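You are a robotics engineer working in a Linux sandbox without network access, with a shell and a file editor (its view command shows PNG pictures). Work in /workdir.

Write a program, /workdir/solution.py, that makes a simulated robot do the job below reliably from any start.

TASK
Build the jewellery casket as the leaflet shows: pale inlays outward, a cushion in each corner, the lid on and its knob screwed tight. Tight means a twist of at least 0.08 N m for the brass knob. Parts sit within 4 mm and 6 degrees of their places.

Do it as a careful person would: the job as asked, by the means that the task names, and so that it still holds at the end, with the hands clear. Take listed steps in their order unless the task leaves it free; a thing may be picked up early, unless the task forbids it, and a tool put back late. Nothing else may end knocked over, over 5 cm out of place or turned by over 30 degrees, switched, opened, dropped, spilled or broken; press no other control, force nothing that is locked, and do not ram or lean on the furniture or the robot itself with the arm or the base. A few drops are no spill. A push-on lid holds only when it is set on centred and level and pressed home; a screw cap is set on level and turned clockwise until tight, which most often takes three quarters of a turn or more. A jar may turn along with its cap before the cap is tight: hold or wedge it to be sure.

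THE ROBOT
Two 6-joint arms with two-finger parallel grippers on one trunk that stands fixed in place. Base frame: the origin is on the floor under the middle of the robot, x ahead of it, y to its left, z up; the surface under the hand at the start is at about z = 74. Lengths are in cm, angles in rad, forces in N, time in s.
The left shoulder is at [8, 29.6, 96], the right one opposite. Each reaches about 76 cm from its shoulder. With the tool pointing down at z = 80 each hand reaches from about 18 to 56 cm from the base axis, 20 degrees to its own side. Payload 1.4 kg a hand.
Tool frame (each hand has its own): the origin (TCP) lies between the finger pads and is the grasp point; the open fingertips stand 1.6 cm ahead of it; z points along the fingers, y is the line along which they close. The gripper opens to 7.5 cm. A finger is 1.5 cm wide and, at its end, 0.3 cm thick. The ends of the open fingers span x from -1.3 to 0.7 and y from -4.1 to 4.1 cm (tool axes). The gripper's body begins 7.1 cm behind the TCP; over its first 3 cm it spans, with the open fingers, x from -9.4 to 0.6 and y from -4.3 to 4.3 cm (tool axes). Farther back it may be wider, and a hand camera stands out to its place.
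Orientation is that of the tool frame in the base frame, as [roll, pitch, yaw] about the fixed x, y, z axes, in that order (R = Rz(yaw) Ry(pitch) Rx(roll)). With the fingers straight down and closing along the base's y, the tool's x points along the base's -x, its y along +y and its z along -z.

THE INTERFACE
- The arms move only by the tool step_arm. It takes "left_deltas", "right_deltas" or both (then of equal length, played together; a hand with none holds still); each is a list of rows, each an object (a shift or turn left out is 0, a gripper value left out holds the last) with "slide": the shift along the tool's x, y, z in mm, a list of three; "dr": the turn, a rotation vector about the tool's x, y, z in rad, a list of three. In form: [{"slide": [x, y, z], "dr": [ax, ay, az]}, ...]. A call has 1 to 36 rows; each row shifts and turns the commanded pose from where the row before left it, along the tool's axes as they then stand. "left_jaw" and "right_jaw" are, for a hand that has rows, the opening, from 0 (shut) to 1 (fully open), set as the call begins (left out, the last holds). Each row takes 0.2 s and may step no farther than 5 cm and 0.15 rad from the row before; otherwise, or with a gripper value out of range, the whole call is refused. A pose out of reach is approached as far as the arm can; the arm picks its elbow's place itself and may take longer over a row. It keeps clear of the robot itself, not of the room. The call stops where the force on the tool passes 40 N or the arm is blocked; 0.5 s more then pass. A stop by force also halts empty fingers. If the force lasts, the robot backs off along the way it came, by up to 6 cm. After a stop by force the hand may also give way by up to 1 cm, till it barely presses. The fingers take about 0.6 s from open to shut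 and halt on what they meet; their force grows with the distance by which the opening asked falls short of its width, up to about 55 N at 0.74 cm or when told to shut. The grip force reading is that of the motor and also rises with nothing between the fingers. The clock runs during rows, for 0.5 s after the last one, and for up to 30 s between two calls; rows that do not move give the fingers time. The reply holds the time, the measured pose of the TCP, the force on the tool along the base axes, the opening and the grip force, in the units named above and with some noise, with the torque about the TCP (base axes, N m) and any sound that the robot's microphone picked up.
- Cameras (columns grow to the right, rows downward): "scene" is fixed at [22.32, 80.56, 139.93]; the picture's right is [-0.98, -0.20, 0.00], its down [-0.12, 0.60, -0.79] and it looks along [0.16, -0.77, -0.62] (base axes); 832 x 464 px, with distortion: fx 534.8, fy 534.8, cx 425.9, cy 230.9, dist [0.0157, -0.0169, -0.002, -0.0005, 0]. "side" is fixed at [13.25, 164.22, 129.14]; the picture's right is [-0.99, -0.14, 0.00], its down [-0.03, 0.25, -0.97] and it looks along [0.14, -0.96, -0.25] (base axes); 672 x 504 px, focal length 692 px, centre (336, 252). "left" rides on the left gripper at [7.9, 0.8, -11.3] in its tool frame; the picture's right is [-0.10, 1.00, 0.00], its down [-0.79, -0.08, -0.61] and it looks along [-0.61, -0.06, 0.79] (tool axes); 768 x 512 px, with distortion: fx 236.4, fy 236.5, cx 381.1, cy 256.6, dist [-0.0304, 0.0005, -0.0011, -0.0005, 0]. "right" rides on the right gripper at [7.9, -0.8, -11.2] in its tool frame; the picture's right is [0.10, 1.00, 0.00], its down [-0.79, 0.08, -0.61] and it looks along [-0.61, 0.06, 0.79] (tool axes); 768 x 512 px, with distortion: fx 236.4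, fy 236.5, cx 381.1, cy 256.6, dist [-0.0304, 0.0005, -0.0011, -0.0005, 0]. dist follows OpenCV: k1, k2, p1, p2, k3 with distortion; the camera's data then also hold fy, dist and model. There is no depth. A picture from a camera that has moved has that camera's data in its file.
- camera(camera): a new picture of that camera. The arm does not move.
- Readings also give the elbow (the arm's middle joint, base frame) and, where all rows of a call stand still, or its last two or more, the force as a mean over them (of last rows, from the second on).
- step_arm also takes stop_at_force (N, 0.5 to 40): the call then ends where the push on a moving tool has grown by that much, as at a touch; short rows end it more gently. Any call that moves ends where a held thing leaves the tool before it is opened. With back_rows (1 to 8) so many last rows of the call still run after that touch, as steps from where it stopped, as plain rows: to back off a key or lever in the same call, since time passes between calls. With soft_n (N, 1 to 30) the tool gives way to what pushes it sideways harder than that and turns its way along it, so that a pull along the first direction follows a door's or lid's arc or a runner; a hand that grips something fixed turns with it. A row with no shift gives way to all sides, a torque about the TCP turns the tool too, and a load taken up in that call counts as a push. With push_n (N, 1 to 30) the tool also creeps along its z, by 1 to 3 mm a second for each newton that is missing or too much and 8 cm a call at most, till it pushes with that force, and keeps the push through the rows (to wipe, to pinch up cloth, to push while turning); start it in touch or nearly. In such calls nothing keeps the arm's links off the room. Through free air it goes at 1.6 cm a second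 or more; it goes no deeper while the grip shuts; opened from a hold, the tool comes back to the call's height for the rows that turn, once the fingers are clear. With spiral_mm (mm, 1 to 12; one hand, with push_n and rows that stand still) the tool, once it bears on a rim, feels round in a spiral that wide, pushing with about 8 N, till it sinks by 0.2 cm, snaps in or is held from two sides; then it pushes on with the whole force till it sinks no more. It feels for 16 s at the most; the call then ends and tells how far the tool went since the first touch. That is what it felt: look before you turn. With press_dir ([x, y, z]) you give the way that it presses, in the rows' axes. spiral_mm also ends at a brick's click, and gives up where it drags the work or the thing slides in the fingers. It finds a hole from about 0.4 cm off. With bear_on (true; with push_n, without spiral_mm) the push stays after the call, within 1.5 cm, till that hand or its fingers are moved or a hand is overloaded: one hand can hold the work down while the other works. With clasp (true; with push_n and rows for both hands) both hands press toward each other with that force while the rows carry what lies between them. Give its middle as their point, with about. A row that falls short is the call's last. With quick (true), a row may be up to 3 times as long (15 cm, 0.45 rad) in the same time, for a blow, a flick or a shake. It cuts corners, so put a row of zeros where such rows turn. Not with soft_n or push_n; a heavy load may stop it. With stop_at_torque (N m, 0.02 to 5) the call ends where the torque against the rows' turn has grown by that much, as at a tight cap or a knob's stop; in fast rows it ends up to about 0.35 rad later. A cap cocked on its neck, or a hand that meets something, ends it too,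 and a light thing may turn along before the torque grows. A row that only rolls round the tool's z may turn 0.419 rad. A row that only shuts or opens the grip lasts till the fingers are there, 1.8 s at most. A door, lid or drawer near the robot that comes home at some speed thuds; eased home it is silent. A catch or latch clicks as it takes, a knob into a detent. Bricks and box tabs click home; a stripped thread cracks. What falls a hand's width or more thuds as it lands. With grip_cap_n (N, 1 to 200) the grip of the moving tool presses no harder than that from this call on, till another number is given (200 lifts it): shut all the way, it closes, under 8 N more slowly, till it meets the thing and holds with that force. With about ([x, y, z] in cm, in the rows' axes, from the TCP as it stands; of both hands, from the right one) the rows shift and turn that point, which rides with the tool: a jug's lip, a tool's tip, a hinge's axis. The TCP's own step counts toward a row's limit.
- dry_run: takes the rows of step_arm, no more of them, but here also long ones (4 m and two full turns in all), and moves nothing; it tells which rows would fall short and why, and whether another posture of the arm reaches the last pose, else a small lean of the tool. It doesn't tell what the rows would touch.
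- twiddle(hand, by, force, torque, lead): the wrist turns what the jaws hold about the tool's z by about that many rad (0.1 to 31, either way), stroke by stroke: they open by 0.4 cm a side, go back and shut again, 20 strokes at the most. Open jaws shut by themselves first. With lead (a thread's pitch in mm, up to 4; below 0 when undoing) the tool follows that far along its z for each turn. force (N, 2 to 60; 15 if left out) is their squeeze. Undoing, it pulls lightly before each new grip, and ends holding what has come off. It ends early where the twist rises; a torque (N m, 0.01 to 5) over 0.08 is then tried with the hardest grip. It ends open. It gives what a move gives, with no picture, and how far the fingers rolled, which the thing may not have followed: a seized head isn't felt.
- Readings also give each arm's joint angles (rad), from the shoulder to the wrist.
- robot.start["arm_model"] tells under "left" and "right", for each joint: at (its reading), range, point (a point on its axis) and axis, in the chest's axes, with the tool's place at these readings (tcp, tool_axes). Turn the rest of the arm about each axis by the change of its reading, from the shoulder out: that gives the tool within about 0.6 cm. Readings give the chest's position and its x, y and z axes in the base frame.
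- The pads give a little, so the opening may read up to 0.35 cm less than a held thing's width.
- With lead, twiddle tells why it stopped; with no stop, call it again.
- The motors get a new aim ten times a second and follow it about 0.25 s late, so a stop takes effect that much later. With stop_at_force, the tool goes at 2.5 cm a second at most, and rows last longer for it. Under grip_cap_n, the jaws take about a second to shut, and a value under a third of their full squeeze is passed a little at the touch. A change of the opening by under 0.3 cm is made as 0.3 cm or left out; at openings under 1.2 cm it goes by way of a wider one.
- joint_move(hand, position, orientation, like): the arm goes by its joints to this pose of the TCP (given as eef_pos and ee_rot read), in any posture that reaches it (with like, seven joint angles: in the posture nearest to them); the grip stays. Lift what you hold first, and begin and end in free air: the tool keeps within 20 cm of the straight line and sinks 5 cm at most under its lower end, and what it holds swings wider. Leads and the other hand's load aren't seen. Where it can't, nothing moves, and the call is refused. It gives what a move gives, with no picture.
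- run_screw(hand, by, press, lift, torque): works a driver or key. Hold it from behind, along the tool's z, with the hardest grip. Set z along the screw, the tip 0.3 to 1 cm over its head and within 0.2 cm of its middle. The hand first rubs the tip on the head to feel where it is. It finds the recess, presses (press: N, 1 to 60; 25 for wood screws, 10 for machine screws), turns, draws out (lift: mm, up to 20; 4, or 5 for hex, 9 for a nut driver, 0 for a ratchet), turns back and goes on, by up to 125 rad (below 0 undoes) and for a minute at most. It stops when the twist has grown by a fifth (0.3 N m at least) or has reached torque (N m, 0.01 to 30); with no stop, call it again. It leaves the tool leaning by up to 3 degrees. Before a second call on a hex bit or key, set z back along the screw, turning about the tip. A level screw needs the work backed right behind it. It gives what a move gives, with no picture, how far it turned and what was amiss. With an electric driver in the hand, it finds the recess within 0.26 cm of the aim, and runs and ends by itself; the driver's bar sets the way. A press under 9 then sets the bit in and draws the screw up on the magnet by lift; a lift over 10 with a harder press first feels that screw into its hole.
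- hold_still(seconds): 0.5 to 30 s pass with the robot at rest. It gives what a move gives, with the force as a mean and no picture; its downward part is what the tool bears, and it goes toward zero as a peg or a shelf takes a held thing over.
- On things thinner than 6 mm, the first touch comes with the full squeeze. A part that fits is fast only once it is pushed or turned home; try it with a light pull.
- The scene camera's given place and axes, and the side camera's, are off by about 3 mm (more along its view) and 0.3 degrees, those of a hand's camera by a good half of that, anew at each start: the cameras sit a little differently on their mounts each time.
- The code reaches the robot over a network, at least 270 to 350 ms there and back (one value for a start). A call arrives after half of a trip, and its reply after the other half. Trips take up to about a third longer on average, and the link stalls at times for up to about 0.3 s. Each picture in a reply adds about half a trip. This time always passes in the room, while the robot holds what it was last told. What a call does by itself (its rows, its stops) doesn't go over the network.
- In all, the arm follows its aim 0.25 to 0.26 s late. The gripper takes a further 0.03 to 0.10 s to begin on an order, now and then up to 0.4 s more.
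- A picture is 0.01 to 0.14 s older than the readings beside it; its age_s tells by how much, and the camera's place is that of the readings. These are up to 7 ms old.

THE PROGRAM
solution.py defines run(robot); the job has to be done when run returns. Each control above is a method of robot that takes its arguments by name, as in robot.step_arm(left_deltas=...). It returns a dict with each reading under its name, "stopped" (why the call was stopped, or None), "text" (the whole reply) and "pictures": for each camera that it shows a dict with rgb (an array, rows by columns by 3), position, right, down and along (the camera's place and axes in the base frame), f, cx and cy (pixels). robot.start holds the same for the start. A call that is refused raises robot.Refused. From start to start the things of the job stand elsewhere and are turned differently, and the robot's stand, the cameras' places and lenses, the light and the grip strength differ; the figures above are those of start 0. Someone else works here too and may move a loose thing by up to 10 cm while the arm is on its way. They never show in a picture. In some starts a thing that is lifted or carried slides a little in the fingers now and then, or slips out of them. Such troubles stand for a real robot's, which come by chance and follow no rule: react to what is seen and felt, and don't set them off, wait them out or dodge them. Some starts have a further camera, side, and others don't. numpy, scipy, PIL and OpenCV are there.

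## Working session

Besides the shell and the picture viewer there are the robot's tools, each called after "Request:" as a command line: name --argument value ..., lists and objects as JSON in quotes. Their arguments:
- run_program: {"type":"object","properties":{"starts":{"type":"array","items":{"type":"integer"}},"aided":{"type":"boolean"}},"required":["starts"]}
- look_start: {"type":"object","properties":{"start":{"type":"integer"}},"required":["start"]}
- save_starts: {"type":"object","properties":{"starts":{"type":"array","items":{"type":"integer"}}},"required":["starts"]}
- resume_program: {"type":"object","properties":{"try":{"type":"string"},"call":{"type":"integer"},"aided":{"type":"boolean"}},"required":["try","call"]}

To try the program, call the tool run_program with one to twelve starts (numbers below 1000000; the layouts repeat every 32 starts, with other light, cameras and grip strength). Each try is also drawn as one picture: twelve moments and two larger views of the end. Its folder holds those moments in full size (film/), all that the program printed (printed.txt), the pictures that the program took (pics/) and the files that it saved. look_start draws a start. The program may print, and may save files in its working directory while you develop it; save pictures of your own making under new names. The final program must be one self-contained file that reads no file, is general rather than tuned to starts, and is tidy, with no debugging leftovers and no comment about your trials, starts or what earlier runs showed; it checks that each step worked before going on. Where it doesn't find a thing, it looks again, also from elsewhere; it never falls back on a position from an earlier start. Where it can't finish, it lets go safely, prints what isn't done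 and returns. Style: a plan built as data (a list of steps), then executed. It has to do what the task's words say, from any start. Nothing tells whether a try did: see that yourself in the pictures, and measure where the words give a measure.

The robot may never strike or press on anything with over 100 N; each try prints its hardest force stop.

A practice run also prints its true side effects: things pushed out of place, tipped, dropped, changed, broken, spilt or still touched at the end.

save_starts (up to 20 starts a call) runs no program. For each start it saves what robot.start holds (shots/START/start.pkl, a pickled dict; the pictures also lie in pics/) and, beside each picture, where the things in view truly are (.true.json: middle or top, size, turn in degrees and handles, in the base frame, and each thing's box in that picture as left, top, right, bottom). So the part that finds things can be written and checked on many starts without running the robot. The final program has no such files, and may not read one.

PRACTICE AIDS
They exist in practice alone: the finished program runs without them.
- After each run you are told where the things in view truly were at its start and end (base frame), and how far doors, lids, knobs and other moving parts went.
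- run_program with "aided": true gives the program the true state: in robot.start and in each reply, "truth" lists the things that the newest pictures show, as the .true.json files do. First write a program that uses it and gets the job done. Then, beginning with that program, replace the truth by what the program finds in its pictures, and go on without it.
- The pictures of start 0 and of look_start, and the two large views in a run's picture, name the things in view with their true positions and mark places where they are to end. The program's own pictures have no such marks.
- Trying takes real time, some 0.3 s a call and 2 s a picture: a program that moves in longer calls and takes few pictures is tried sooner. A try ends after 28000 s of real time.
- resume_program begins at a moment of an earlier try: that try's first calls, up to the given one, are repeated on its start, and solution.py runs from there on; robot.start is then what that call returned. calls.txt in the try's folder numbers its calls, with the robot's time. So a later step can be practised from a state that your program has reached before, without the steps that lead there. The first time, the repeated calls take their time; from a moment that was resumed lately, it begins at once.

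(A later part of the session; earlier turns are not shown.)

```bash
cd /workdir; cat src/work.py
```

```text
from plan import *

# ---------------------------------------------------------------- taking and placing parts

CLEARANCE = 0.055
# How far a held part may have shifted and turned in the fingers between two looks.
IN_HAND = [0.06, 0.04, 0.05, 0.006, 0.01, 0.008]
TWIST_GRIP, EXTRA = 10, [0, 1]


class Search:
    """Where a seat may truly be against where it is seen: across, along and turned, in its own frame."""

    def __init__(self, half):
        self.half = half
        spread = np.array([0.04, 0.04, min(0.025 / half[1], 0.015)])
        self.guesses = np.random.default_rng(0).standard_t(3, (1500, 3)) * spread
        self.weight = np.ones(len(self.guesses))

    def chance(self, tried, blur):
        """For each attempt and each guess, how likely the part is to go in."""
        off = np.abs(tried[:, None] - self.guesses)
        excess = off[..., :2] + off[..., 2:] * self.half[::-1] - CLEARANCE
        return (0.5 - 0.5 * np.tanh(excess / blur)).prod(-1)

    def best(self):
        options = self.guesses[:300] * (1, 1, 0.7)
        return options[(self.chance(options, 0.04) @ self.weight).argmax()]

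    def blocked(self, tried):
        self.weight *= 1 - 0.85 * self.chance(tried[None], 0.025)[0]


def fit_in_place(body, views, bodies, sigma, prior=None):
    """Fits a part that should be at rest close to a known pose; gives how well the views bear it out."""
    align(body, views, bodies, [body], sigma, (6, 3, 2), prior)
    return merit(body, views, bodies)


def hides_felt(view, body, bodies):
    """Whether the felt that lies behind a body is indeed hidden."""
    lo, hi = body.shape.bounds
    P, eye = apply(body.T, lo + (hi - lo) * grid(*[np.arange(0.15, 0.9, 0.1)] * 3)), view.T[:3, 3]
    P, others = P[view.shows(P)], [b for b in bodies if b is not body]
    length, material, _, _ = cast(others, eye, P - eye)
    P = P[(material == FELT) & (length > 1)]
    return len(P) < 20 or view.sample(view.project(P)[None], felt_and_velvet(view))[0, :, 0].mean() < 0.55


def inspect(hand, body):
    """Looks at a part from close by, and puts its pose right."""
    world, before, view = hand.world, body.T, hand.look()
    if body.name in STREWN:
        refine(body, [view], world.bodies, span=0.45 if view.sure else 1.35)
        if body.merit < 0.1:
            body.T = before
            refine(body, [view], world.bodies, resting_poses(world.S, body), 1.35)
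        there = body.merit > 0.03 or agreement(body, [view], world.bodies)[1] < 15
    else:
        sigma = [0.1, 0.1, 0.01, 0.002, 0.002 if body.name == 'lid' else 0.03, 0.02]
        body.merit = fit_in_place(body, [view], world.bodies, sigma)
        there = hides_felt(view, body, world.bodies)
    note('inspect', body.name, there, body.merit, body.margin, agreement(body, [view], world.bodies)[1], twist(before, body.T) * MM, body=body)  # dev
    if not there:
        world.bodies.remove(body)
        raise Trouble(f'the {body.name} is not where it was seen')
    if body.merit < 0.03:
        body.T = before
    distance, angle = apart(before, body.T)
    if distance > 1.5 or angle > 0.3:
        raise Replan(f'the {body.name} lies otherwise than it seemed')


def fit_held(hand, sigma):
    """Looks how the held part lies in the hand; sigma is along and about the tool's axes at the pads."""
    check_grip(hand)
    body, bodies, views = hand.held, hand.world.bodies, [hand.look(), hand.overview()]
    tool, pad = views[0].tool, inv(hand.grip) @ PAD
    R, before = pad[:3, :3], body.T
    root = np.block([[R, np.cross(pad[:3, 3], R.T).T], [np.zeros((3, 3)), R]]) * sigma
    fit_in_place(body, views, bodies, root)
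    near, (score, count) = body.T, agreement(body, views, bodies)
    slides = grid((-0.1, 0, 0.1), (0,), (0,)) @ tool[:3, :3].T
    slides = (slides[:, None] - np.arange(0.1, 1.3, 0.08)[:, None] * unit(Z - tool[2, 1] * tool[:3, 1])).reshape(-1, 3)
    best_fit(body, views, bodies, [before], slides, root)
    gain = agreement(body, views, bodies)[0][0] - score[0]
    note('held', score[0], count, twist(hand.grip @ pad, inv(tool) @ near @ pad) * MM, 'gain', gain, twist(near, body.T)[:3] * 10)  # dev
    if gain < 2.5 + 0.03 * count:
        body.T = near
    else: note('EVENT', 'slid', score[0], count, gain, twist(near, body.T) * MM)  # dev
    note('heldpose', body=body)  # dev
    hand.grip = inv(tool) @ body.T
    return views


def pick(hand, body, pinch):
    """Takes a part and lifts it clear."""
    kind = KINDS[body.name]

    def goal():
        lean, cost = stance(hand, kind, body.T, pinch, (0, 1.5), pinch[:3, 3])
        if np.isinf(cost):
            raise Unreachable(f'the {body.name} is out of reach that way')
        return leant(hand, body.T, (pinch @ PAD)[:3, 3], lean) @ pinch

    hand.commands(hand.route(goal()))
    hand.travel(hand.raised(goal()), jaw=kind.opening)
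    inspect(hand, body)
    hand.go(hand.raised(goal(), apply(body.T, body.shape.P)[:, 2].max() + 0.5), step=1.2)
    inspect(hand, body)
    T = goal()
    hand.go(shifted(T, 0.2 * (body.name == 'lid') * Z), step=0.8)
    hand.nudge(T, within=0.1, landing=False)
    if body.name == 'lid' or hand.tool[2, 3] < T[2, 3] - 0.25:
        hand.swing(T[2, 3] - hand.tool[2, 3] - 0.35 * (body.name == 'lid'), np.eye(4))
        hand.relax()
    hand.look()
    pad, lean = inv(hand.tool) @ body.T @ pinch @ PAD, apart(body.T @ pinch, T)[1]
    if lean > 3 * DEG:
        # A hard grip would wedge a leaning board in its slot: it is drawn out lightly first.
        hand.set_jaw(0, 3)
        outward = unit((T[:3, 2] - body.T[:3, :3] @ pinch[:3, 2]) * (1, 1, 0))
        hand.go(shifted(hand.tool, 1.8 * Z + 0.25 * outward), step=0.06, free=False)
        note('drawn', lean / DEG, hand.gap, hand.squeeze)  # dev
    hand.set_jaw(0, kind.force)
    if not kind.fits(hand.gap):
        hand.set_jaw(kind.opening)
        raise Trouble(f'the fingers did not close on the {body.name}')
    squared = frame(pad[:3, 3] * (1, 0, 1), ry(np.arctan2(pad[0, 2], pad[2, 2])))
    hand.hold(body, squared @ inv(pinch @ PAD))
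    hand.go(shifted(hand.tool, 1.5 * Z), step=0.5, free=False)
    hand.rise()
    fit_held(hand, [0.1, 0.05, 0.08 + lean / 2, 0.01, 0.01, 0.015])


def aim(hand, seat, level, views):
    """The seat as the parts that take the held one at that level truly stand."""
    world, gates = hand.world, KINDS[hand.held.name].gates
    _, name, points = ([gates[0]] + [gate for gate in gates if gate[0] > level - 0.4])[-1]
    if not name:
        return seat
    points, shifts = apply(seat, np.c_[points, np.full(len(points), gates[0][0])]), []
    for point in points:
        host = min(world.fitted(name), key=lambda b: np.linalg.norm(b.middle() - point))
        if views[0].sure:
            fit_in_place(host, views, world.bodies, [0.03, 0.03, 0.005, 0.003, 0.003, 0.1 / host.shape.bounds[1, 1] / 4], host.T)
        shifts.append(apply(host.T @ inv(host.seat), point) - point)
    arms, shifts = (points - points.mean(0)) * (1, 1, 0), np.array(shifts) * (1, 1, 0)
    turn = np.cross(arms, shifts)[:, 2].sum() / ((arms ** 2).sum() + 1e-6)
    note('aim', name, shifts[:, :2].ravel() * 10, turn / DEG)  # dev
    return twisted(seat, np.r_[shifts.mean(0), 0, 0, turn])


def height(hand, seat):
    """How far the highest end of the held part's lower edge is above the seat."""
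    ends = hand.held.shape.bounds[1, 1] * np.array([-Y, Y])
    return apply(hand.tool @ hand.grip, ends)[:, 2].max() - seat[2, 3]


def check_grip(hand):
    """Makes sure that the fingers still have what they took."""
    body = hand.held
    if hand.gap < KINDS[body.name].width and not KINDS[body.name].fits(hand.gap):
        hand.held, hand.weight = None, 0
        hand.world.bodies.remove(body)
        raise Trouble(f'the {body.name} has slipped from the fingers')


def sink(hand, seat, rider):
    """Lowers the held part into its seat for as long as it follows; gives the height at which it stays."""
    for _ in range(8):
        level = max(height(hand, seat) - 1.4, -0.45)
        hand.go(shifted(seat, level * Z) @ inv(rider), step=0.3, free=False)
        note('sink', level, height(hand, seat), hand.force)  # dev
        if level < -0.4 or height(hand, seat) > level + 0.6:
            break
    hand.look(learn=False)
    return hand.held.T[2, 3] - seat[2, 3]


def hover(hand, seat, level, slant):
    """Brings the held part just over a level above its seat; gives the seat as it is seen from there."""
    for _ in range(2):
        J = hand.chain.jacobian(hand.q, hand.grip[:3, 3])
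        hand.go(shifted(seat, level * Z + 0.6 * J[:3, 1] / J[2, 1]) @ inv(hand.grip @ slant), step=0.4)
        target = aim(hand, seat, level, fit_held(hand, IN_HAND))
        if apart(hand.held.T @ slant, shifted(target, level * Z))[0] < 1.5:
            break
    return target


def insert(hand, seat):
    """Feels the held part into its seat: sets it down where the seat most likely is, till it goes in."""
    body, kind = hand.held, KINDS[hand.held.name]
    level, half = kind.gates[0][0], body.shape.bounds[1, :2] if body.name != 'post' else np.full(2, 0.43)
    lean, _ = stance(hand, kind, seat, inv(hand.grip), (0, level + 0.8), np.zeros(3))
    slant = inv(leant(hand, seat, np.zeros(3), lean)) @ seat
    hand.travel(shifted(seat, (level + 1.6) * Z) @ inv(hand.grip @ slant))
    fit_held(hand, IN_HAND)
    search, drift, target, misfits = Search(half), np.zeros(3), None, 0
    note('insert', body.name, 'lean', lean / DEG, 'q', hand.q)  # dev
    for attempt in range(40):
        if target is None or attempt % 6 == 0:
            target = hover(hand, seat, level, slant)
        entry, rider, wish = shifted(target, level * Z), hand.grip @ slant, search.best()
        x, y, yaw = wish - drift
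        hand.nudge(entry @ frame((x, y, 0), rz(yaw)), rider, 0.03 + 0.002 * half[1], half[1])
        hand.swing(-height(hand, entry) - 0.7, rider)
        check_grip(hand)
        read = twist(np.eye(4), inv(entry) @ hand.tool @ rider)  # dev
        view = hand.look(learn=False)
        landed = twist(np.eye(4), inv(entry) @ view.tool @ rider)
        note('landed', 'wish', wish * (10, 10, 57), 'seen', landed * MM, 'read', read[:3] * 10, body=body)  # dev
        before = height(hand, entry)
        if landed[2] > -0.3:
            hand.swing(-1.5, rider)
        given = before - height(hand, entry)
        entered = given > 0.22 or landed[2] - given < -0.3
        left = sink(hand, target, rider) if entered else level + landed[2]
        note('pushed', given * 10)  # dev
        if entered: note('sunk', attempt, left * 10, twist(np.eye(4), inv(target) @ body.T) * MM, body=body)  # dev
        if left < 0.15 or lean > 0 and left < level - 0.45:
            return left
        if abs(left - level) > 0.35:
            hand.go(shifted(hand.tool, max(level + 0.8 - left, 0.6) * Z), step=0.3, free=False)
            target, misfits = None, misfits + 1
            if misfits > 4:
                break
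        search.blocked(landed[[0, 1, 5]])
        drift += (landed[[0, 1, 5]] - wish).clip(-0.15, 0.15) / min(attempt + 2, 4)
    raise Trouble(f'the {body.name} does not go in')


def lower(hand, T):
    """Brings the held part down to a pose that needs no feeling for."""
    hand.travel(shifted(T, 1.5 * Z) @ inv(hand.grip))
    fit_held(hand, IN_HAND)
    hand.go(shifted(T, 0.5 * Z) @ inv(hand.grip), step=0.4)
    hand.nudge(T, hand.grip, 0.07)
    hand.swing(-height(hand, T) - 0.1, hand.grip)


def set_on_stud(hand, seat):
    """Lets the held knob down over its stud; gives the seat as it is seen there."""
    level = KINDS['knob'].gates[0][0]
    hand.travel(shifted(seat, (level + 1.6) * Z) @ inv(hand.grip))
    fit_held(hand, IN_HAND)
    for x, y in (0, 0), (0.2, 0), (-0.2, 0), (0, 0.2), (0, -0.2), (0, 0):
        target = hover(hand, seat, level, np.eye(4))
        hand.nudge(shifted(target, (x, y, level)), hand.grip, 0.05)
        hand.swing(-height(hand, target) - 0.5, hand.grip)
        hand.look(learn=False)
        note('landed', twist(target, hand.held.T) * MM, body=hand.held)  # dev
        if hand.held.T[2, 3] < target[2, 3] + level - 0.07:
            return target
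    raise Trouble('the knob does not go onto its stud')


def screw(hand, seat):
    """Turns the knob clockwise onto its stud, stroke by stroke, till the fingers slip round it."""
    world, knob, pinch = hand.world, hand.held, inv(hand.grip)
    target = set_on_stud(hand, seat)
    cloud = world.cloud(target[:3, 3], [knob], 25)

    def poses(first, last, step=4):
        angles = np.linspace(first, last, 2 + abs(last - first) // step)[1:]
        return [target @ frame(0.2 * Z, rz(angle * DEG)) @ pinch for angle in angles]

    def possible(angle):
        T = poses(angle, angle)[0]
        return strain(hand, T) < 4 and world.room(T, 2.4, 3.6, cloud)[0] > 0.2

    end = -15 * next(k for k in range(1, 9) if k == 8 or not possible(-15 * k - 15))
    stroke = 30 * next(k for k in range(1, 5) if k == 4 or not (possible(end + 30 * k + 15) and possible(end + 30 * k + 30)))
    start, turned_by, slips = 0, 0, 0
    while turned_by < 12 * 360:
        hand.set_jaw(0, TWIST_GRIP + EXTRA[0] * slips)
        check_grip(hand)
        gaps, lags = [hand.gap], []
        for first, last in (start, end + 15), (end + 15, end):
            hand.follow(poses(first, last), free=False)
            gaps.append(hand.gap)
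            lags.append((hand.command - hand.q)[5])
        note('stroke', turned_by, gaps, np.array(lags) * 1e3, hand.squeeze, hand.reply[hand.side + '_torque'][2])  # dev
        turned_by += start - end
        slips += np.ptp(gaps) > 0.035 or max(lags) > 0.036
        if slips > EXTRA[1]:
            return
        hand.relax()
        hand.set_jaw(3.6)
        start = end + stroke
        hand.follow(poses(end, start, 7))
        view = hand.look()
        knob.T = shifted(target, 0.2 * Z); align(knob, [view], world.bodies, [knob], [.02, .02, .4, .01, .01, .01], ()); lid = world.fitted('lid')[0]; fit_in_place(lid, [view], world.bodies, [.2, .2, .01, .002, .002, .04]); note('open', (knob.T - target)[2, 3] * 10, merit(knob, [view], world.bodies), 'lid', twist(lid.seat, lid.T) * MM)  # dev
    raise Trouble('the knob does not get tight')


def settle(hand, body, target):
    """Looks where a part that was let go at a target has come to rest; tells whether it is there."""
    world, views = hand.world, [hand.look(), hand.overview()]
    body.T = target
    worth, near = fit_in_place(body, views, world.bodies, [0.15, 0.15, 0.02, 0.005, 0.005, 0.05]), body.T
    shifts = grid(*[np.arange(-0.3, 0.31, 0.15)] * 2, np.arange(0.3, KINDS[body.name].gates[0][0] + 0.4, 0.15))
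    high = best_fit(body, views, world.bodies, [target], shifts, [0.15, 0.15, 0.15, 0.03, 0.03, 0.05])
    note('left', body.name, worth, agreement(body, views, world.bodies)[1], twist(target, near) * MM, 'high', high, twist(target, body.T) * MM)  # dev
    if high < worth + 0.06 or body.T[2, 3] < target[2, 3] + 0.25:
        body.T = near
    note('leftpose', body=body)  # dev
    return body.T is near


def place(move):
    """Puts the held part at its target, lets go, and checks that it stays there."""
    hand, body, target = move.hand, move.body, move.target
    kind, left = KINDS[body.name], 0
    if not move.final:
        lower(hand, shifted(target, -0.1 * Z))
    elif body.name == 'cushion':
        tool = target @ inv(hand.grip)
        lower(hand, shifted(target, (RIM_Z - 0.1 - apply(tool, hand_corners(hand.gap))[:, 2].min()) * Z))
    elif body.name == 'knob':
        screw(hand, target)
    else:
        left = insert(hand, target)
    if left > 0.15:
        # The board leans in the mouth of its grooves: pushed upright between loose fingers, it slides down.
        across, sine = target[:3, 0], abs(body.T[:3, 2] @ target[:3, 0])
        way = across * ((target[:3, 3] - apply(hand.tool, PAD[:3, 3])) @ across)
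        hand.let_go(kind.width + 0.45 + 1.7 * sine)
        hand.go(shifted(hand.tool, way + 0.3 * unit(way)), step=0.15)
        hand.set_jaw(kind.opening)
    else:
        hand.let_go(kind.opening - 0.7 * move.final)
    hand.rise(SAFE_Z + 0.5)
    if not settle(hand, body, target):
        raise Trouble(f'the {body.name} has not gone all the way down')
    if move.final:
        body.seat = target


def put_down(hand):
    """Stands the held part on bare felt, wherever the hand does so most easily."""
    body, world = hand.held, hand.world
    check_grip(hand)

    def awkwardness(T):
        tool = T @ inv(hand.grip)
        room, above = world.room(tool, hand.gap, KINDS[body.name].opening, world.cloud(T[:3, 3], [body]))
        return strain(hand, tool) + strain(hand, shifted(tool, 2 * Z)) + 30 * (room < 0.15 or above < 0.1)

    spots = free_spots(world, body, [frame(R=rz(yaw * DEG)) for yaw in range(0, 360, 45)])
    if not spots:
        raise Trouble(f'there is no room to set the {body.name} down')
    place(Move(hand, body, 0, min(spots, key=awkwardness), False))
```

```bash
cd /workdir; cat src/hand.py src/plan.py
```

```text
from room import *

# ---------------------------------------------------------------- a hand that sees where it is

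CAMERA_PLACE = np.array([7.9, 0.78, -11.22])


class Trouble(Exception):
    """A step went wrong in a way that calls for a new look and another attempt."""


class Replan(Trouble):
    """Nothing went wrong, but the step has to be planned anew."""


class Unreachable(Replan):
    """A move was not begun, since the arm could not make it."""


class Hand(Arm):
    """An arm with its camera and what it holds (held, at grip in the tool frame)."""

    def __init__(self, robot, side, world):
        super().__init__(robot, side)
        self.world, self.held, self.grip = world, None, None
        self.sense, told = 1 if side == 'left' else -1, View(robot.start['pictures'][side]).told
        self.mount = frame(CAMERA_PLACE * (1, self.sense, 1), self.chain.forward(self.q)[:3, :3].T @ told[:3, :3])
        self.misreadings, self.bite, self.stickiness = [], BITE.copy(), 0.004
        world.hands.append(self)
        self.catch_up(told)

    def reaches(self, q, margin=0.04):
        limits = self.chain.limits
        return q[2] > 0.2 + 2 * margin and (q > limits[:, 0] + margin).all() and (q < limits[:, 1] - margin).all()

    def lowest(self, T):
        """Height of the lowest point of the hand and what it holds."""
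        P = hand_corners(self.gap)
        if self.held:
            P = np.vstack([P, apply(self.grip, grid(*self.held.shape.bounds.T))])
        return apply(T, P)[:, 2].min()

    def raised(self, T, height=SAFE_Z):
        """T lifted till all is above that height, and leant as far as it takes to stay within reach."""
        for _ in range(40):
            T = shifted(T, max(0, height - self.lowest(T)) * Z)
            q = self.joints_for(T)
            if q[2] > 0.33 and q[3] < self.chain.limits[3, 1] - 0.06:
                break
            T = twisted(T, np.r_[0, 0, 0, -0.02 * rz(q[0])[:, 1]])
        return T

    def commands(self, poses):
        """Joint commands that take the tool through true poses, leading every joint by its friction.

        Also gives the joints at the end, and the way that each turned last.
        """
        q, slack, way, commands = self.q, self.slack, np.zeros(6), []
        last = ([self.tool] + poses)[-2]
        if (np.array(apart(last, poses[-1])) > (0.5, 0.03)).any():
            poses = poses[:-1] + [twisted(last, twist(last, poses[-1]) * f) for f in (0.7, 0.92, 1)]
        for T in poses:
            new = self.joints_for(T, np.clip(slack + (self.joints_for(T, slack) - q) / BACKLASH, -1, 1))
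            if not self.reaches(new, 0.01):
                raise Unreachable(f'the {self.side} arm cannot reach that far')
            slack, way = np.clip(slack + (new - q) / BACKLASH, -1, 1), np.clip(way + (new - q) / 0.002, -1, 1)
            q = new
            commands.append(q + self.lead(q, way))
        slight = len(poses) < 12 and apart(self.tool, poses[-1])[0] < 3 and body_distance(poses[-1]) > 5
        if not slight and not self.permits(commands):
            raise Unreachable(f'the {self.side} arm would not be let there')
        return commands, q, way

    def follow(self, poses, free=True, **options):
        """Takes the tool through true poses; where it is free it must arrive, and is left at ease."""
        commands, q, way = self.commands(poses)
        self.play(commands + free * [commands[-1], q + self.lead(q, 0.5 * way)], **options)
        note('follow', self.side, len(poses), 'q err', ((self.q - q) * 1e3).round(), q=q, got=self.q, way=way, F=self.force)  # dev
        if free and (np.array(apart(self.chain.forward(self.q), self.chain.forward(q))) > (1.8, 0.06)).any():
            self.astray = True
            raise Trouble(f'the {self.side} arm did not arrive')

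    def play(self, commands, **options):
        stopped = self.send(commands, **options)
        if stopped:
            raise Trouble(f'the {self.side} arm was stopped: {stopped}')

    def go(self, goal, step=1.5, **options):
        """Moves the tool along a straight line."""
        self.follow(between(self.tool, goal, step), **options)

    def route(self, goal, height=SAFE_Z):
        """Poses up, across above everything on the table, and down to the goal."""
        here = self.tool
        A, B = self.raised(here, height), self.raised(goal, height)
        a, b = self.joints_for(A), self.joints_for(B)
        n = int(max(apart(A, B)[0] / 3, np.abs(b - a).max() / 0.11)) + 2
        across = [self.raised(self.calibration.tool(a + (b - a) * f, self.slack), height)
                  for f in np.interp(np.arange(1, n), (0, 1, n - 1, n), (0, 0.4 / n, 1 - 0.4 / n, 1))]
        for k, T in enumerate(across):
            while body_distance(across[k]) < min(2.5, max(body_distance(A), body_distance(B))):
                across[k] = self.raised(shifted(across[k], 0.3 * X), height)
        up = between(here, A, 1.2) if A[2, 3] > here[2, 3] else []
        down = between(B, goal, 1.2) if B[2, 3] > goal[2, 3] + 0.1 else []
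        return [self.raised(T, 0) for T in up + across + [B] + down]

    def travel(self, goal, height=SAFE_Z, **options):
        self.follow(self.route(goal, height), **options)

    def rise(self, height=SAFE_Z):
        """Lifts the hand straight up, clear of everything."""
        poses = [self.raised(T, 0) for T in between(self.tool, self.raised(self.tool, height), 0.8)]
        self.follow(poses, free=False)
        if self.astray:
            self.rebase()

    def catch_up(self, told):
        """Takes in a slip of the joints since the last reading, which the camera's told place shows."""
        T = told @ inv(self.mount)
        self.misreadings.append(T[:3, 3] - self.chain.forward(self.q)[:3, 3])
        usual = np.median(self.misreadings, 0)
        if len(self.misreadings) > 3 and np.linalg.norm(self.misreadings[-1] - usual) > 0.09:
            note('slipped', self.side, 10 * (self.misreadings[-1] - usual))  # dev
            self.turn_to(self.chain.inverse(shifted(T, -usual)))

    def look(self, learn=True):
        """Takes a picture and finds from the bench in it where the tool truly is."""
        world = self.world
        view = View(self.robot.camera(camera=self.side)['pictures'][self.side])
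        self.catch_up(view.told)
        guess = self.tool
        view.T = guess @ self.mount
        view.mask_out([apply(guess, P) for P in gripper_solids(self.gap)], 9)
        if self.held:
            self.held.T = guess @ self.grip
        firm = [b for b in world.bodies if b.firm]
        sights = len(self.calibration.sights)
        for rough in (False, True) if sights > 1 else (True,):
            view.T = guess @ self.mount
            if rough:
                aim_roughly(view, world.bodies)
            sigma = [1, 1, 1, 0.1, 0.1, 0.1] if rough or sights < 4 else [0.4, 0.4, 0.4, 0.02, 0.02, 0.02]
            share, count = align(view, [view], world.bodies, firm, sigma, (24, 12, 6, 3, 2) if rough else (10, 5, 3, 2))
            view.sure = share > 0.5 and count > 60
            if view.sure:
                break
        if not view.sure:
            view.T = guess @ self.mount
        view.tool = view.T @ inv(self.mount)
        if self.held:
            self.held.T = view.tool @ self.grip
        if view.sure and learn:
            self.calibration.learn(self.q, self.slack, view.tool)
        note('look', self.side, round(share, 2), count, twist(guess, view.tool) * MM, view=view)  # dev
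        return view

    def solids(self):
        """The corners of the convex pieces of the whole arm."""
        points, ball = self.chain.joints(self.q)[0], 4.2 * unit(grid(*[(-1, 0, 1)] * 3))
        links = [np.vstack([a + ball, b + ball]) for a, b in zip(points[1:4], points[2:5])]
        return links + [apply(self.tool, P) for P in gripper_solids(self.gap) + [grid(*bounds.T) for bounds in HOUSING[1:]]]

    def overview(self):
        """A picture from the fixed camera, with both arms masked."""
        world = self.world
        view = View(self.robot.camera(camera='scene')['pictures']['scene'])
        view.T = view.told if world.scene is None else world.scene
        view.mask_out([P for hand in world.hands for P in hand.solids()], 3)
        firm = [b for b in world.bodies if b.firm]
        for reaches in ((4, 2), (10, 6, 3, 2))[world.scene is None:]:
            share, _ = align(view, [view], world.bodies, firm, [1, 1, 1, 0.01, 0.01, 0.01], reaches)
            if share > 0.6:
                break
        world.scene = view.T
        note('scene', round(share, 2), view=view)  # dev
        return view

    def nudge(self, goal, rider=np.eye(4), within=0.03, length=0., landing=True):
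        """Brings a frame that rides with the tool over the goal, by jolts of the joints that rub least.

        For a landing it aims so that the shoulder's swing will set the frame down on the goal.
        """
        weight = np.array([100, 100, 0, 10, 10, max(40, 100 * length)])
        log = []  # dev
        for k in range(16):
            J, miss = self.chain.jacobian(self.q, rider[:3, 3]), twist(self.tool @ rider, goal)
            if landing and miss[2] > -0.25:
                self.swing(0.65 + miss[2], rider)
                log.append('^')  # dev
                continue
            slope = landing * J[:2, 1] / J[2, 1]
            miss[:2], J[:2] = miss[:2] - slope * miss[2], J[:2] - slope[:, None] * J[2]
            off = np.hypot(*miss[:2]) + 0.7 * max(length, 0.4) * abs(miss[5])
            log.append(round(off * 10, 1))  # dev
            if off < within * (1 + k / 12):
                break
            if off > 2.5:
                raise Trouble(f'the {self.side} hand does not come where it is sent')
            A = np.vstack([J[:, LIGHT] * weight[:, None], np.diag([1500, 100, 100, 100])])
            turn = np.linalg.lstsq(A, np.r_[miss * weight, np.zeros(4)], rcond=None)[0]
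            way = np.sign(turn) * (np.abs(turn) * np.linalg.norm(A[:6], axis=0) > 40 * within)
            turn = np.abs(turn) + (1 - way * self.slack[LIGHT]) * PLAY[LIGHT]
            before, ease, jolt = self.q, self.command.copy(), np.zeros(6)
            ease[LIGHT] = (self.q + self.lead(self.q, 0))[LIGHT]
            jolt[LIGHT] = way * (self.bite + np.minimum(turn / JOLT_SHARE, turn + 0.016))
            self.play([ease + jolt, ease + jolt * np.minimum(1, np.bincount(LIGHT, 0.7 * turn) / (np.abs(jolt) + 1e-9))])
            short = (turn - way * (self.q - before)[LIGHT]) * np.abs(way) * (turn < 0.012)
            self.bite = (self.bite + np.clip(0.5 * short, -0.002, 0.002)).clip(BITE - 0.008, BITE + 0.012)
            NOTES.append((STATE['calls'], ('jolt',), dict(side=self.side, q=before, way=way, turn=turn, jolt=jolt, got=self.q - before)))  # dev
        note('nudged', *log, 'hover', -10 * miss[2])  # dev

    def swing(self, rise, rider):
        """Swings the shoulder alone, so far as takes the rider up by that much; after a rise it is left at ease."""
        turn, before = rise / self.chain.jacobian(self.q, rider[:3, 3])[2, 1], self.q[1]
        commands = np.tile(self.command, (8, 1))
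        commands[:, 1] = before + self.lead(self.q, np.sign(turn))[1] + np.minimum(np.arange(8) / 4, 1) * turn
        commands[:, 1] -= self.stickiness * (rise > 0)
        commands[-1, 1] = before + turn + self.lead(self.q, 0)[1]
        self.play(commands[:8 if rise > 0 else 6])
        if rise > 0:
            self.stickiness = np.clip(self.stickiness + 0.4 * (self.q[1] - before - turn), -0.004, 0.02)

    def relax(self):
        """Takes all push off the joints."""
        self.play([self.q + self.lead(self.q, 0)])

    def set_jaw(self, opening, force=200):
        """Opens or shuts the fingers and waits till they are there."""
        self.play([self.command] * (7 if force < 200 else 4), jaw=opening, grip_cap_n=force)
        if self.gap > opening + 0.15 and self.squeeze < 0.6 * min(force, 40) or self.gap < opening - 0.3:
            self.play([self.command] * 6)
        note('jaw', opening, force, '->', self.gap, self.squeeze)  # dev

    def hold(self, body, grip):
        self.held, self.grip, self.weight = body, grip, 0.006 * body.shape.volume
        body.firm = False

    def let_go(self, opening):
        """Opens the fingers, with the arm at ease."""
        self.held.T = self.tool @ self.grip
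        self.held, self.weight = None, 0
        self.relax()
        self.set_jaw(opening)
from dataclasses import dataclass
from scipy.optimize import linear_sum_assignment
from hand import *

# ---------------------------------------------------------------- the kinds of parts


@dataclass
class Kind:
    """How one kind of part is held and where it goes."""
    shape: Shape
    seats: list       # its places in the bench frame
    turns: int        # in how many ways, turned about z, it sits alike
    pinches: list     # tool poses in its own frame
    width: float      # between the fingers
    opening: float    # of the fingers as they come and go
    gates: list       # height above the seat at which it enters, the parts that take it there, and where
    force: float = 200
    thin: bool = False

    def fits(self, gap):
        """Whether fingers that stand so far apart can be holding it."""
        return max(0.8 * self.width - 0.25, 0.15) < gap < self.width + 0.6


def pinches(places, yaws, pitches, pad=(0, 0, 1.0)):
    """Tool poses that bring a point of the pads to those places, leant about the closing line."""
    return [frame(place, downward(yaw * DEG, pitch * DEG)) @ frame(-np.array(pad))
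            for place in places for yaw in yaws for pitch in pitches]


def board(shape, seats, turns, offsets, depth, host, *more_gates):
    """A panel or divider: pinched by its faces near the top and let down into grooves at both ends."""
    thick, long, tall = shape.bounds[1]
    return Kind(shape, [frame((x, y, FLOOR_Z), rz(yaw * DEG)) for x, y, yaw in seats], turns,
                pinches([(0, y, tall - depth) for y in offsets], (-90, 90), range(-30, 41, 10)), 2 * thick,
                2 * thick + 1.6, [(PANEL_TALL, host, [(0, -long), (0, long)]), *more_gates], thin=True)


PAD = frame(1.0 * Z)
SQUARE, ROUND = range(0, 360, 90), range(0, 360, 30)
KINDS = {
    'post': Kind(POST, [frame((a * HOLE_X, b * HOLE_Y, FLOOR_Z - TENON_TALL), rz(k * np.pi / 2))
                        for k, (a, b) in enumerate(CORNERS)], 1,
                 pinches([(POST_TALL - 2.2) * Z], SQUARE, range(-30, 41, 5))
                 + pinches([(POST_TALL - 1.6) * Z], SQUARE, [*range(-135, -40, 10), *range(45, 136, 10)], (0, 0, 1.45)),
                 2 * POST_HALF, 3.3, [(TENON_TALL, None, [])]),
    'long panel': board(LONG_PANEL, [(HOLE_X, 0, 180), (-HOLE_X, 0, 0)], 1, (-4, 0, 4), 1.3, 'post'),
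    'short panel': board(SHORT_PANEL, [(0, -HOLE_Y, 90), (0, HOLE_Y, -90)], 1, (-2, 0, 2), 1.3, 'post'),
    'long divider': board(LONG_DIVIDER, [(0, 0, 0)], 2, (-4.4, 0, 4.4), 0.9, 'short panel'),
    'cross divider': board(CROSS_DIVIDER, [(0, -SLOT_Y, 90), (0, SLOT_Y, 90)], 2, (-2.6, -1.5, 1.5, 2.6), 0.8,
                           'long panel', (DIVIDER_TALL, 'long divider', [(0, 0)])),
    'cushion': Kind(CUSHION, [frame((a * 2.65, b * 5.17, FLOOR_Z)) for a, b in CORNERS], 4,
                    pinches([(CUSHION_TALL - 0.6) * Z], SQUARE, range(-30, 41, 10), (0, 0, 1.35)),
                    4.3, 6.2, [(2.9, None, [])], force=8),
    'lid': Kind(LID, [frame((RIM_Z - LID_PLUG) * Z)], 2,
                [H for pitch in range(0, 41, 5) for H in
                 pinches([(LID_TOP + 0.1 + 0.004 * pitch) * Z], ROUND, [pitch], (min(0.025 * pitch, 0.5), 0, 1.6))],
                0.44, 2.0, [(LID_PLUG, 'post', [(a * HOLE_X, b * HOLE_Y) for a, b in CORNERS])]),
    'knob': Kind(KNOB, [frame((RIM_Z - LID_PLUG + LID_TOP) * Z)], 12,
                 pinches([1.85 * Z], ROUND, range(0, 41, 10), (0, 0, 1.1)),
                 2.4, 3.8, [(STUD_TOP - LID_TOP, 'lid', [(0, 0)])], force=20),
}

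# ---------------------------------------------------------------- choosing hand, pinch and place


@dataclass
class Move:
    """A hand takes a body by a pinch to a target: a seat if final, else a spot to take it anew from."""
    hand: Hand
    body: Body
    grasp: int
    target: np.ndarray
    final: bool

    @property
    def pinch(self):
        return KINDS[self.body.name].pinches[self.grasp]


def strain(hand, T):
    """How near to its limits the arm is with the tool at T; infinite beyond them."""
    q = hand.joints_for(T, np.zeros(6), 2)
    spare = np.minimum(q - hand.chain.limits[:, 0], hand.chain.limits[:, 1] - q)
    spare[2] = q[2] - 0.33
    if spare.min() < 0.07:
        return np.inf
    return ((0.12 / spare) ** 2).sum() + max(0, 2.5 - body_distance(hand.chain.forward(q))) ** 2 / 2


def leant(hand, T, pivot, angle):
    """A board at T, leant toward the arm about the line along it through a point of its own."""
    away = np.sign(T[:2, 0] @ (T[:2, 3] - hand.chain.base[:2]))
    return T @ frame(pivot, ry(-away * angle)) @ frame(-pivot)


def stance(hand, kind, T, pinch, heights, pivot):
    """The least lean at which the hand has the part so high above T, and the strain at it."""
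    for lean in np.arange(0, 29 if kind.thin else 1, 2) * DEG:
        tool = leant(hand, T, pivot, lean) @ pinch
        if hand.chain.inverse(tool)[2] > -0.4:
            total = strain(hand, shifted(tool, max(heights) * Z))
            if total < (2.2 if kind.thin else 12):
                return lean, total + strain(hand, shifted(tool, min(heights) * Z))
    return 0, np.inf


def ratings(hands, body, T, final=False):
    """For each hand and pinch, how awkward it is to hold the body at T."""
    world, kind = hands[0].world, KINDS[body.name]
    others, own = world.cloud(T[:3, 3], [body]), apply(T, body.shape.P)
    heights = (kind.gates[0][0] * (body.name == 'cushion'), kind.gates[0][0] + 0.8) if final else (0, 1.5)
    costs = np.full((len(hands), len(kind.pinches)), np.inf)
    for j, pinch in enumerate(kind.pinches):
        tool = shifted(T @ pinch, (heights[0] + 0.7 * (heights[0] > 0)) * Z)
        if tool[2, 2] > -0.45:
            continue
        for i, hand in enumerate(hands):
            lean, cost = stance(hand, kind, T, pinch, heights, np.zeros(3) if final else pinch[:3, 3])
            if final and body.name == 'knob':
                cost += strain(hand, T @ frame(R=rz(-45 * DEG)) @ pinch)
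            costs[i, j] = cost + lean / DEG * (0.8 if final else 0.3)
        if np.isfinite(costs[:, j]).any():
            room, above = world.room(tool, kind.width, kind.opening - 0.7 * final, others)
            room = min(room, world.room(tool, kind.opening, kind.opening, own)[0] + 0.2 * (body.name != 'cushion'))
            aside = np.abs((pinch @ PAD)[1, 3]) * kind.thin
            looking_away = ramp(tool[:2, 0] @ (world.S[:2, 3] - tool[:2, 3]), 0, 20)
            costs[:, j] += (6 * (1 + tool[2, 2]) + 0.15 * aside + 1.5 * looking_away + (0.5 / room) ** 2
                            if room > 0.15 and above > 0.1 else np.inf)
    return costs


def free_spots(world, body, rests, count=3):
    """Poses on bare felt, apart from each other, where a part can be set down in one of the given ways."""
    cell, cloud = 0.5, apply(inv(world.S), world.cloud(world.S[:3, 3], [body], 60))
    xs, ys = np.arange(MAT_X[0], MAT_X[1], cell), np.arange(-MAT_Y, MAT_Y, cell)
    free = np.pad(np.ones((len(xs) - 2, len(ys) - 2), np.uint8), 1)
    for x, y, z in cloud[cloud[:, 2] > MAT_Z + 0.3]:
        cv2.circle(free, (round((y - ys[0]) / cell), round((x - xs[0]) / cell)), round(0.25 * (z - MAT_Z) / cell), 0, -1)
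    for b in (b for b in world.bodies if b is not body and b.name in ('lid', 'bench')):
        half = (7.2, 9.6) if b.name == 'bench' else b.shape.bounds[1, :2]
        corners = apply(inv(world.S) @ b.T, np.c_[np.array(CORNERS) * half, np.zeros(4)])
        cv2.fillConvexPoly(free, np.round((corners[:, 1::-1] - (ys[0], xs[0])) / cell).astype(np.int32), 0)
    clear = np.pad(cell * cv2.distanceTransform(free, cv2.DIST_L2, 5), 40)
    P, poses = apply(world.S, grid(xs, ys, (MAT_Z,))).reshape(len(xs), len(ys), 3), []
    for rest in rests:
        cells = np.unique(np.round(apply(rest, body.shape.P)[:, :2] / cell).astype(int) + 40, axis=0)
        room = np.min([clear[i:i + len(xs), j:j + len(ys)] for i, j in cells], 0)
        worth = np.where(room > 1.1, np.minimum(room, 3.5), -99) - 0.06 * np.hypot(P[..., 0] - 38, P[..., 1])
        for _ in range(count):
            if worth.max() > -50:
                spot = P[np.unravel_index(worth.argmax(), worth.shape)]
                poses.append(frame(spot, world.S[:3, :3]) @ rest)
                worth[np.linalg.norm(P - spot, axis=2) < 9] = -99
    return poses


def standing_spots(world, body):
    turn = 360 // min(KINDS[body.name].turns, 4)
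    return free_spots(world, body, [frame(R=rz(yaw * DEG)) for yaw in range(0, turn, 45)])


def detour(hands, body, picking, placing):
    """The first leg of the best way to a seat by way of one or two new holds, or None."""
    world, stages = hands[0].world, [standing_spots(hands[0].world, body)]
    if body.name == 'post' and not upright(body.T):
        stages.append(free_spots(world, body, [frame(POST_HALF * Z, rz(yaw * DEG) @ ry(np.pi / 2) @ rz(roll * DEG)) @ frame(-3.5 * Z)
                                               for yaw in range(0, 360, 45) for roll in SQUARE], 1))
    goals = [(costs, 0) for costs in placing]
    for poses in filter(len, stages):
        stops = [ratings(hands, body, T) for T in poses]
        goals = [(costs, min((costs + goal).min() + rest for goal, rest in goals)) for costs in stops]
        totals = np.array([picking + costs + rest for costs, rest in goals])
        if np.isfinite(totals).any():
            k, i, j = np.unravel_index(totals.argmin(), totals.shape)
            return Move(hands[i], body, j, poses[k], False)
    return None


def free_seats(world, name):
    """The seats of that kind that are still empty, the farthest first."""
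    seats = [world.S @ seat for seat in KINDS[name].seats]
    return sorted((T for T in seats if all(apart(T, b.seat)[0] > 1 for b in world.fitted(name))), key=lambda T: -T[0, 3])


def choose(hands, name):
    """The next move for a part of that name, or None if none of those known can be brought nearer its seat."""
    world, kind = hands[0].world, KINDS[name]
    bodies = world.loose(name)
    if not bodies:
        return None
    seats = [[T @ frame(R=rz(2 * np.pi * k / kind.turns)) for k in range(kind.turns)] for T in free_seats(world, name)]
    picking = np.array([ratings(hands, body, body.T) for body in bodies])
    for costs, body in zip(picking, bodies):
        for hand, j in body.barred:
            costs[hands.index(hand), j] = np.inf
    placing = np.array([[ratings(hands, bodies[0], T, True) for T in turned_ways] for turned_ways in seats])
    totals = placing[:, None] + picking[None, :, None]
    best = totals.min((2, 3, 4))
    stuck = np.isinf(picking).all((1, 2))
    for s, b in zip(*linear_sum_assignment(np.minimum(best, 25) + 25 * stuck)):
        note('choose', name, s, b, best)  # dev
        if best[s, b] < 25:
            k, i, j = np.unravel_index(totals[s, b].argmin(), totals[s, b].shape)
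            return Move(hands[i], bodies[b], j, seats[s][k], True)
        move = None if stuck[b] else detour(hands, bodies[b], picking[b], placing[s])
        if move:
            return move
    return None
```

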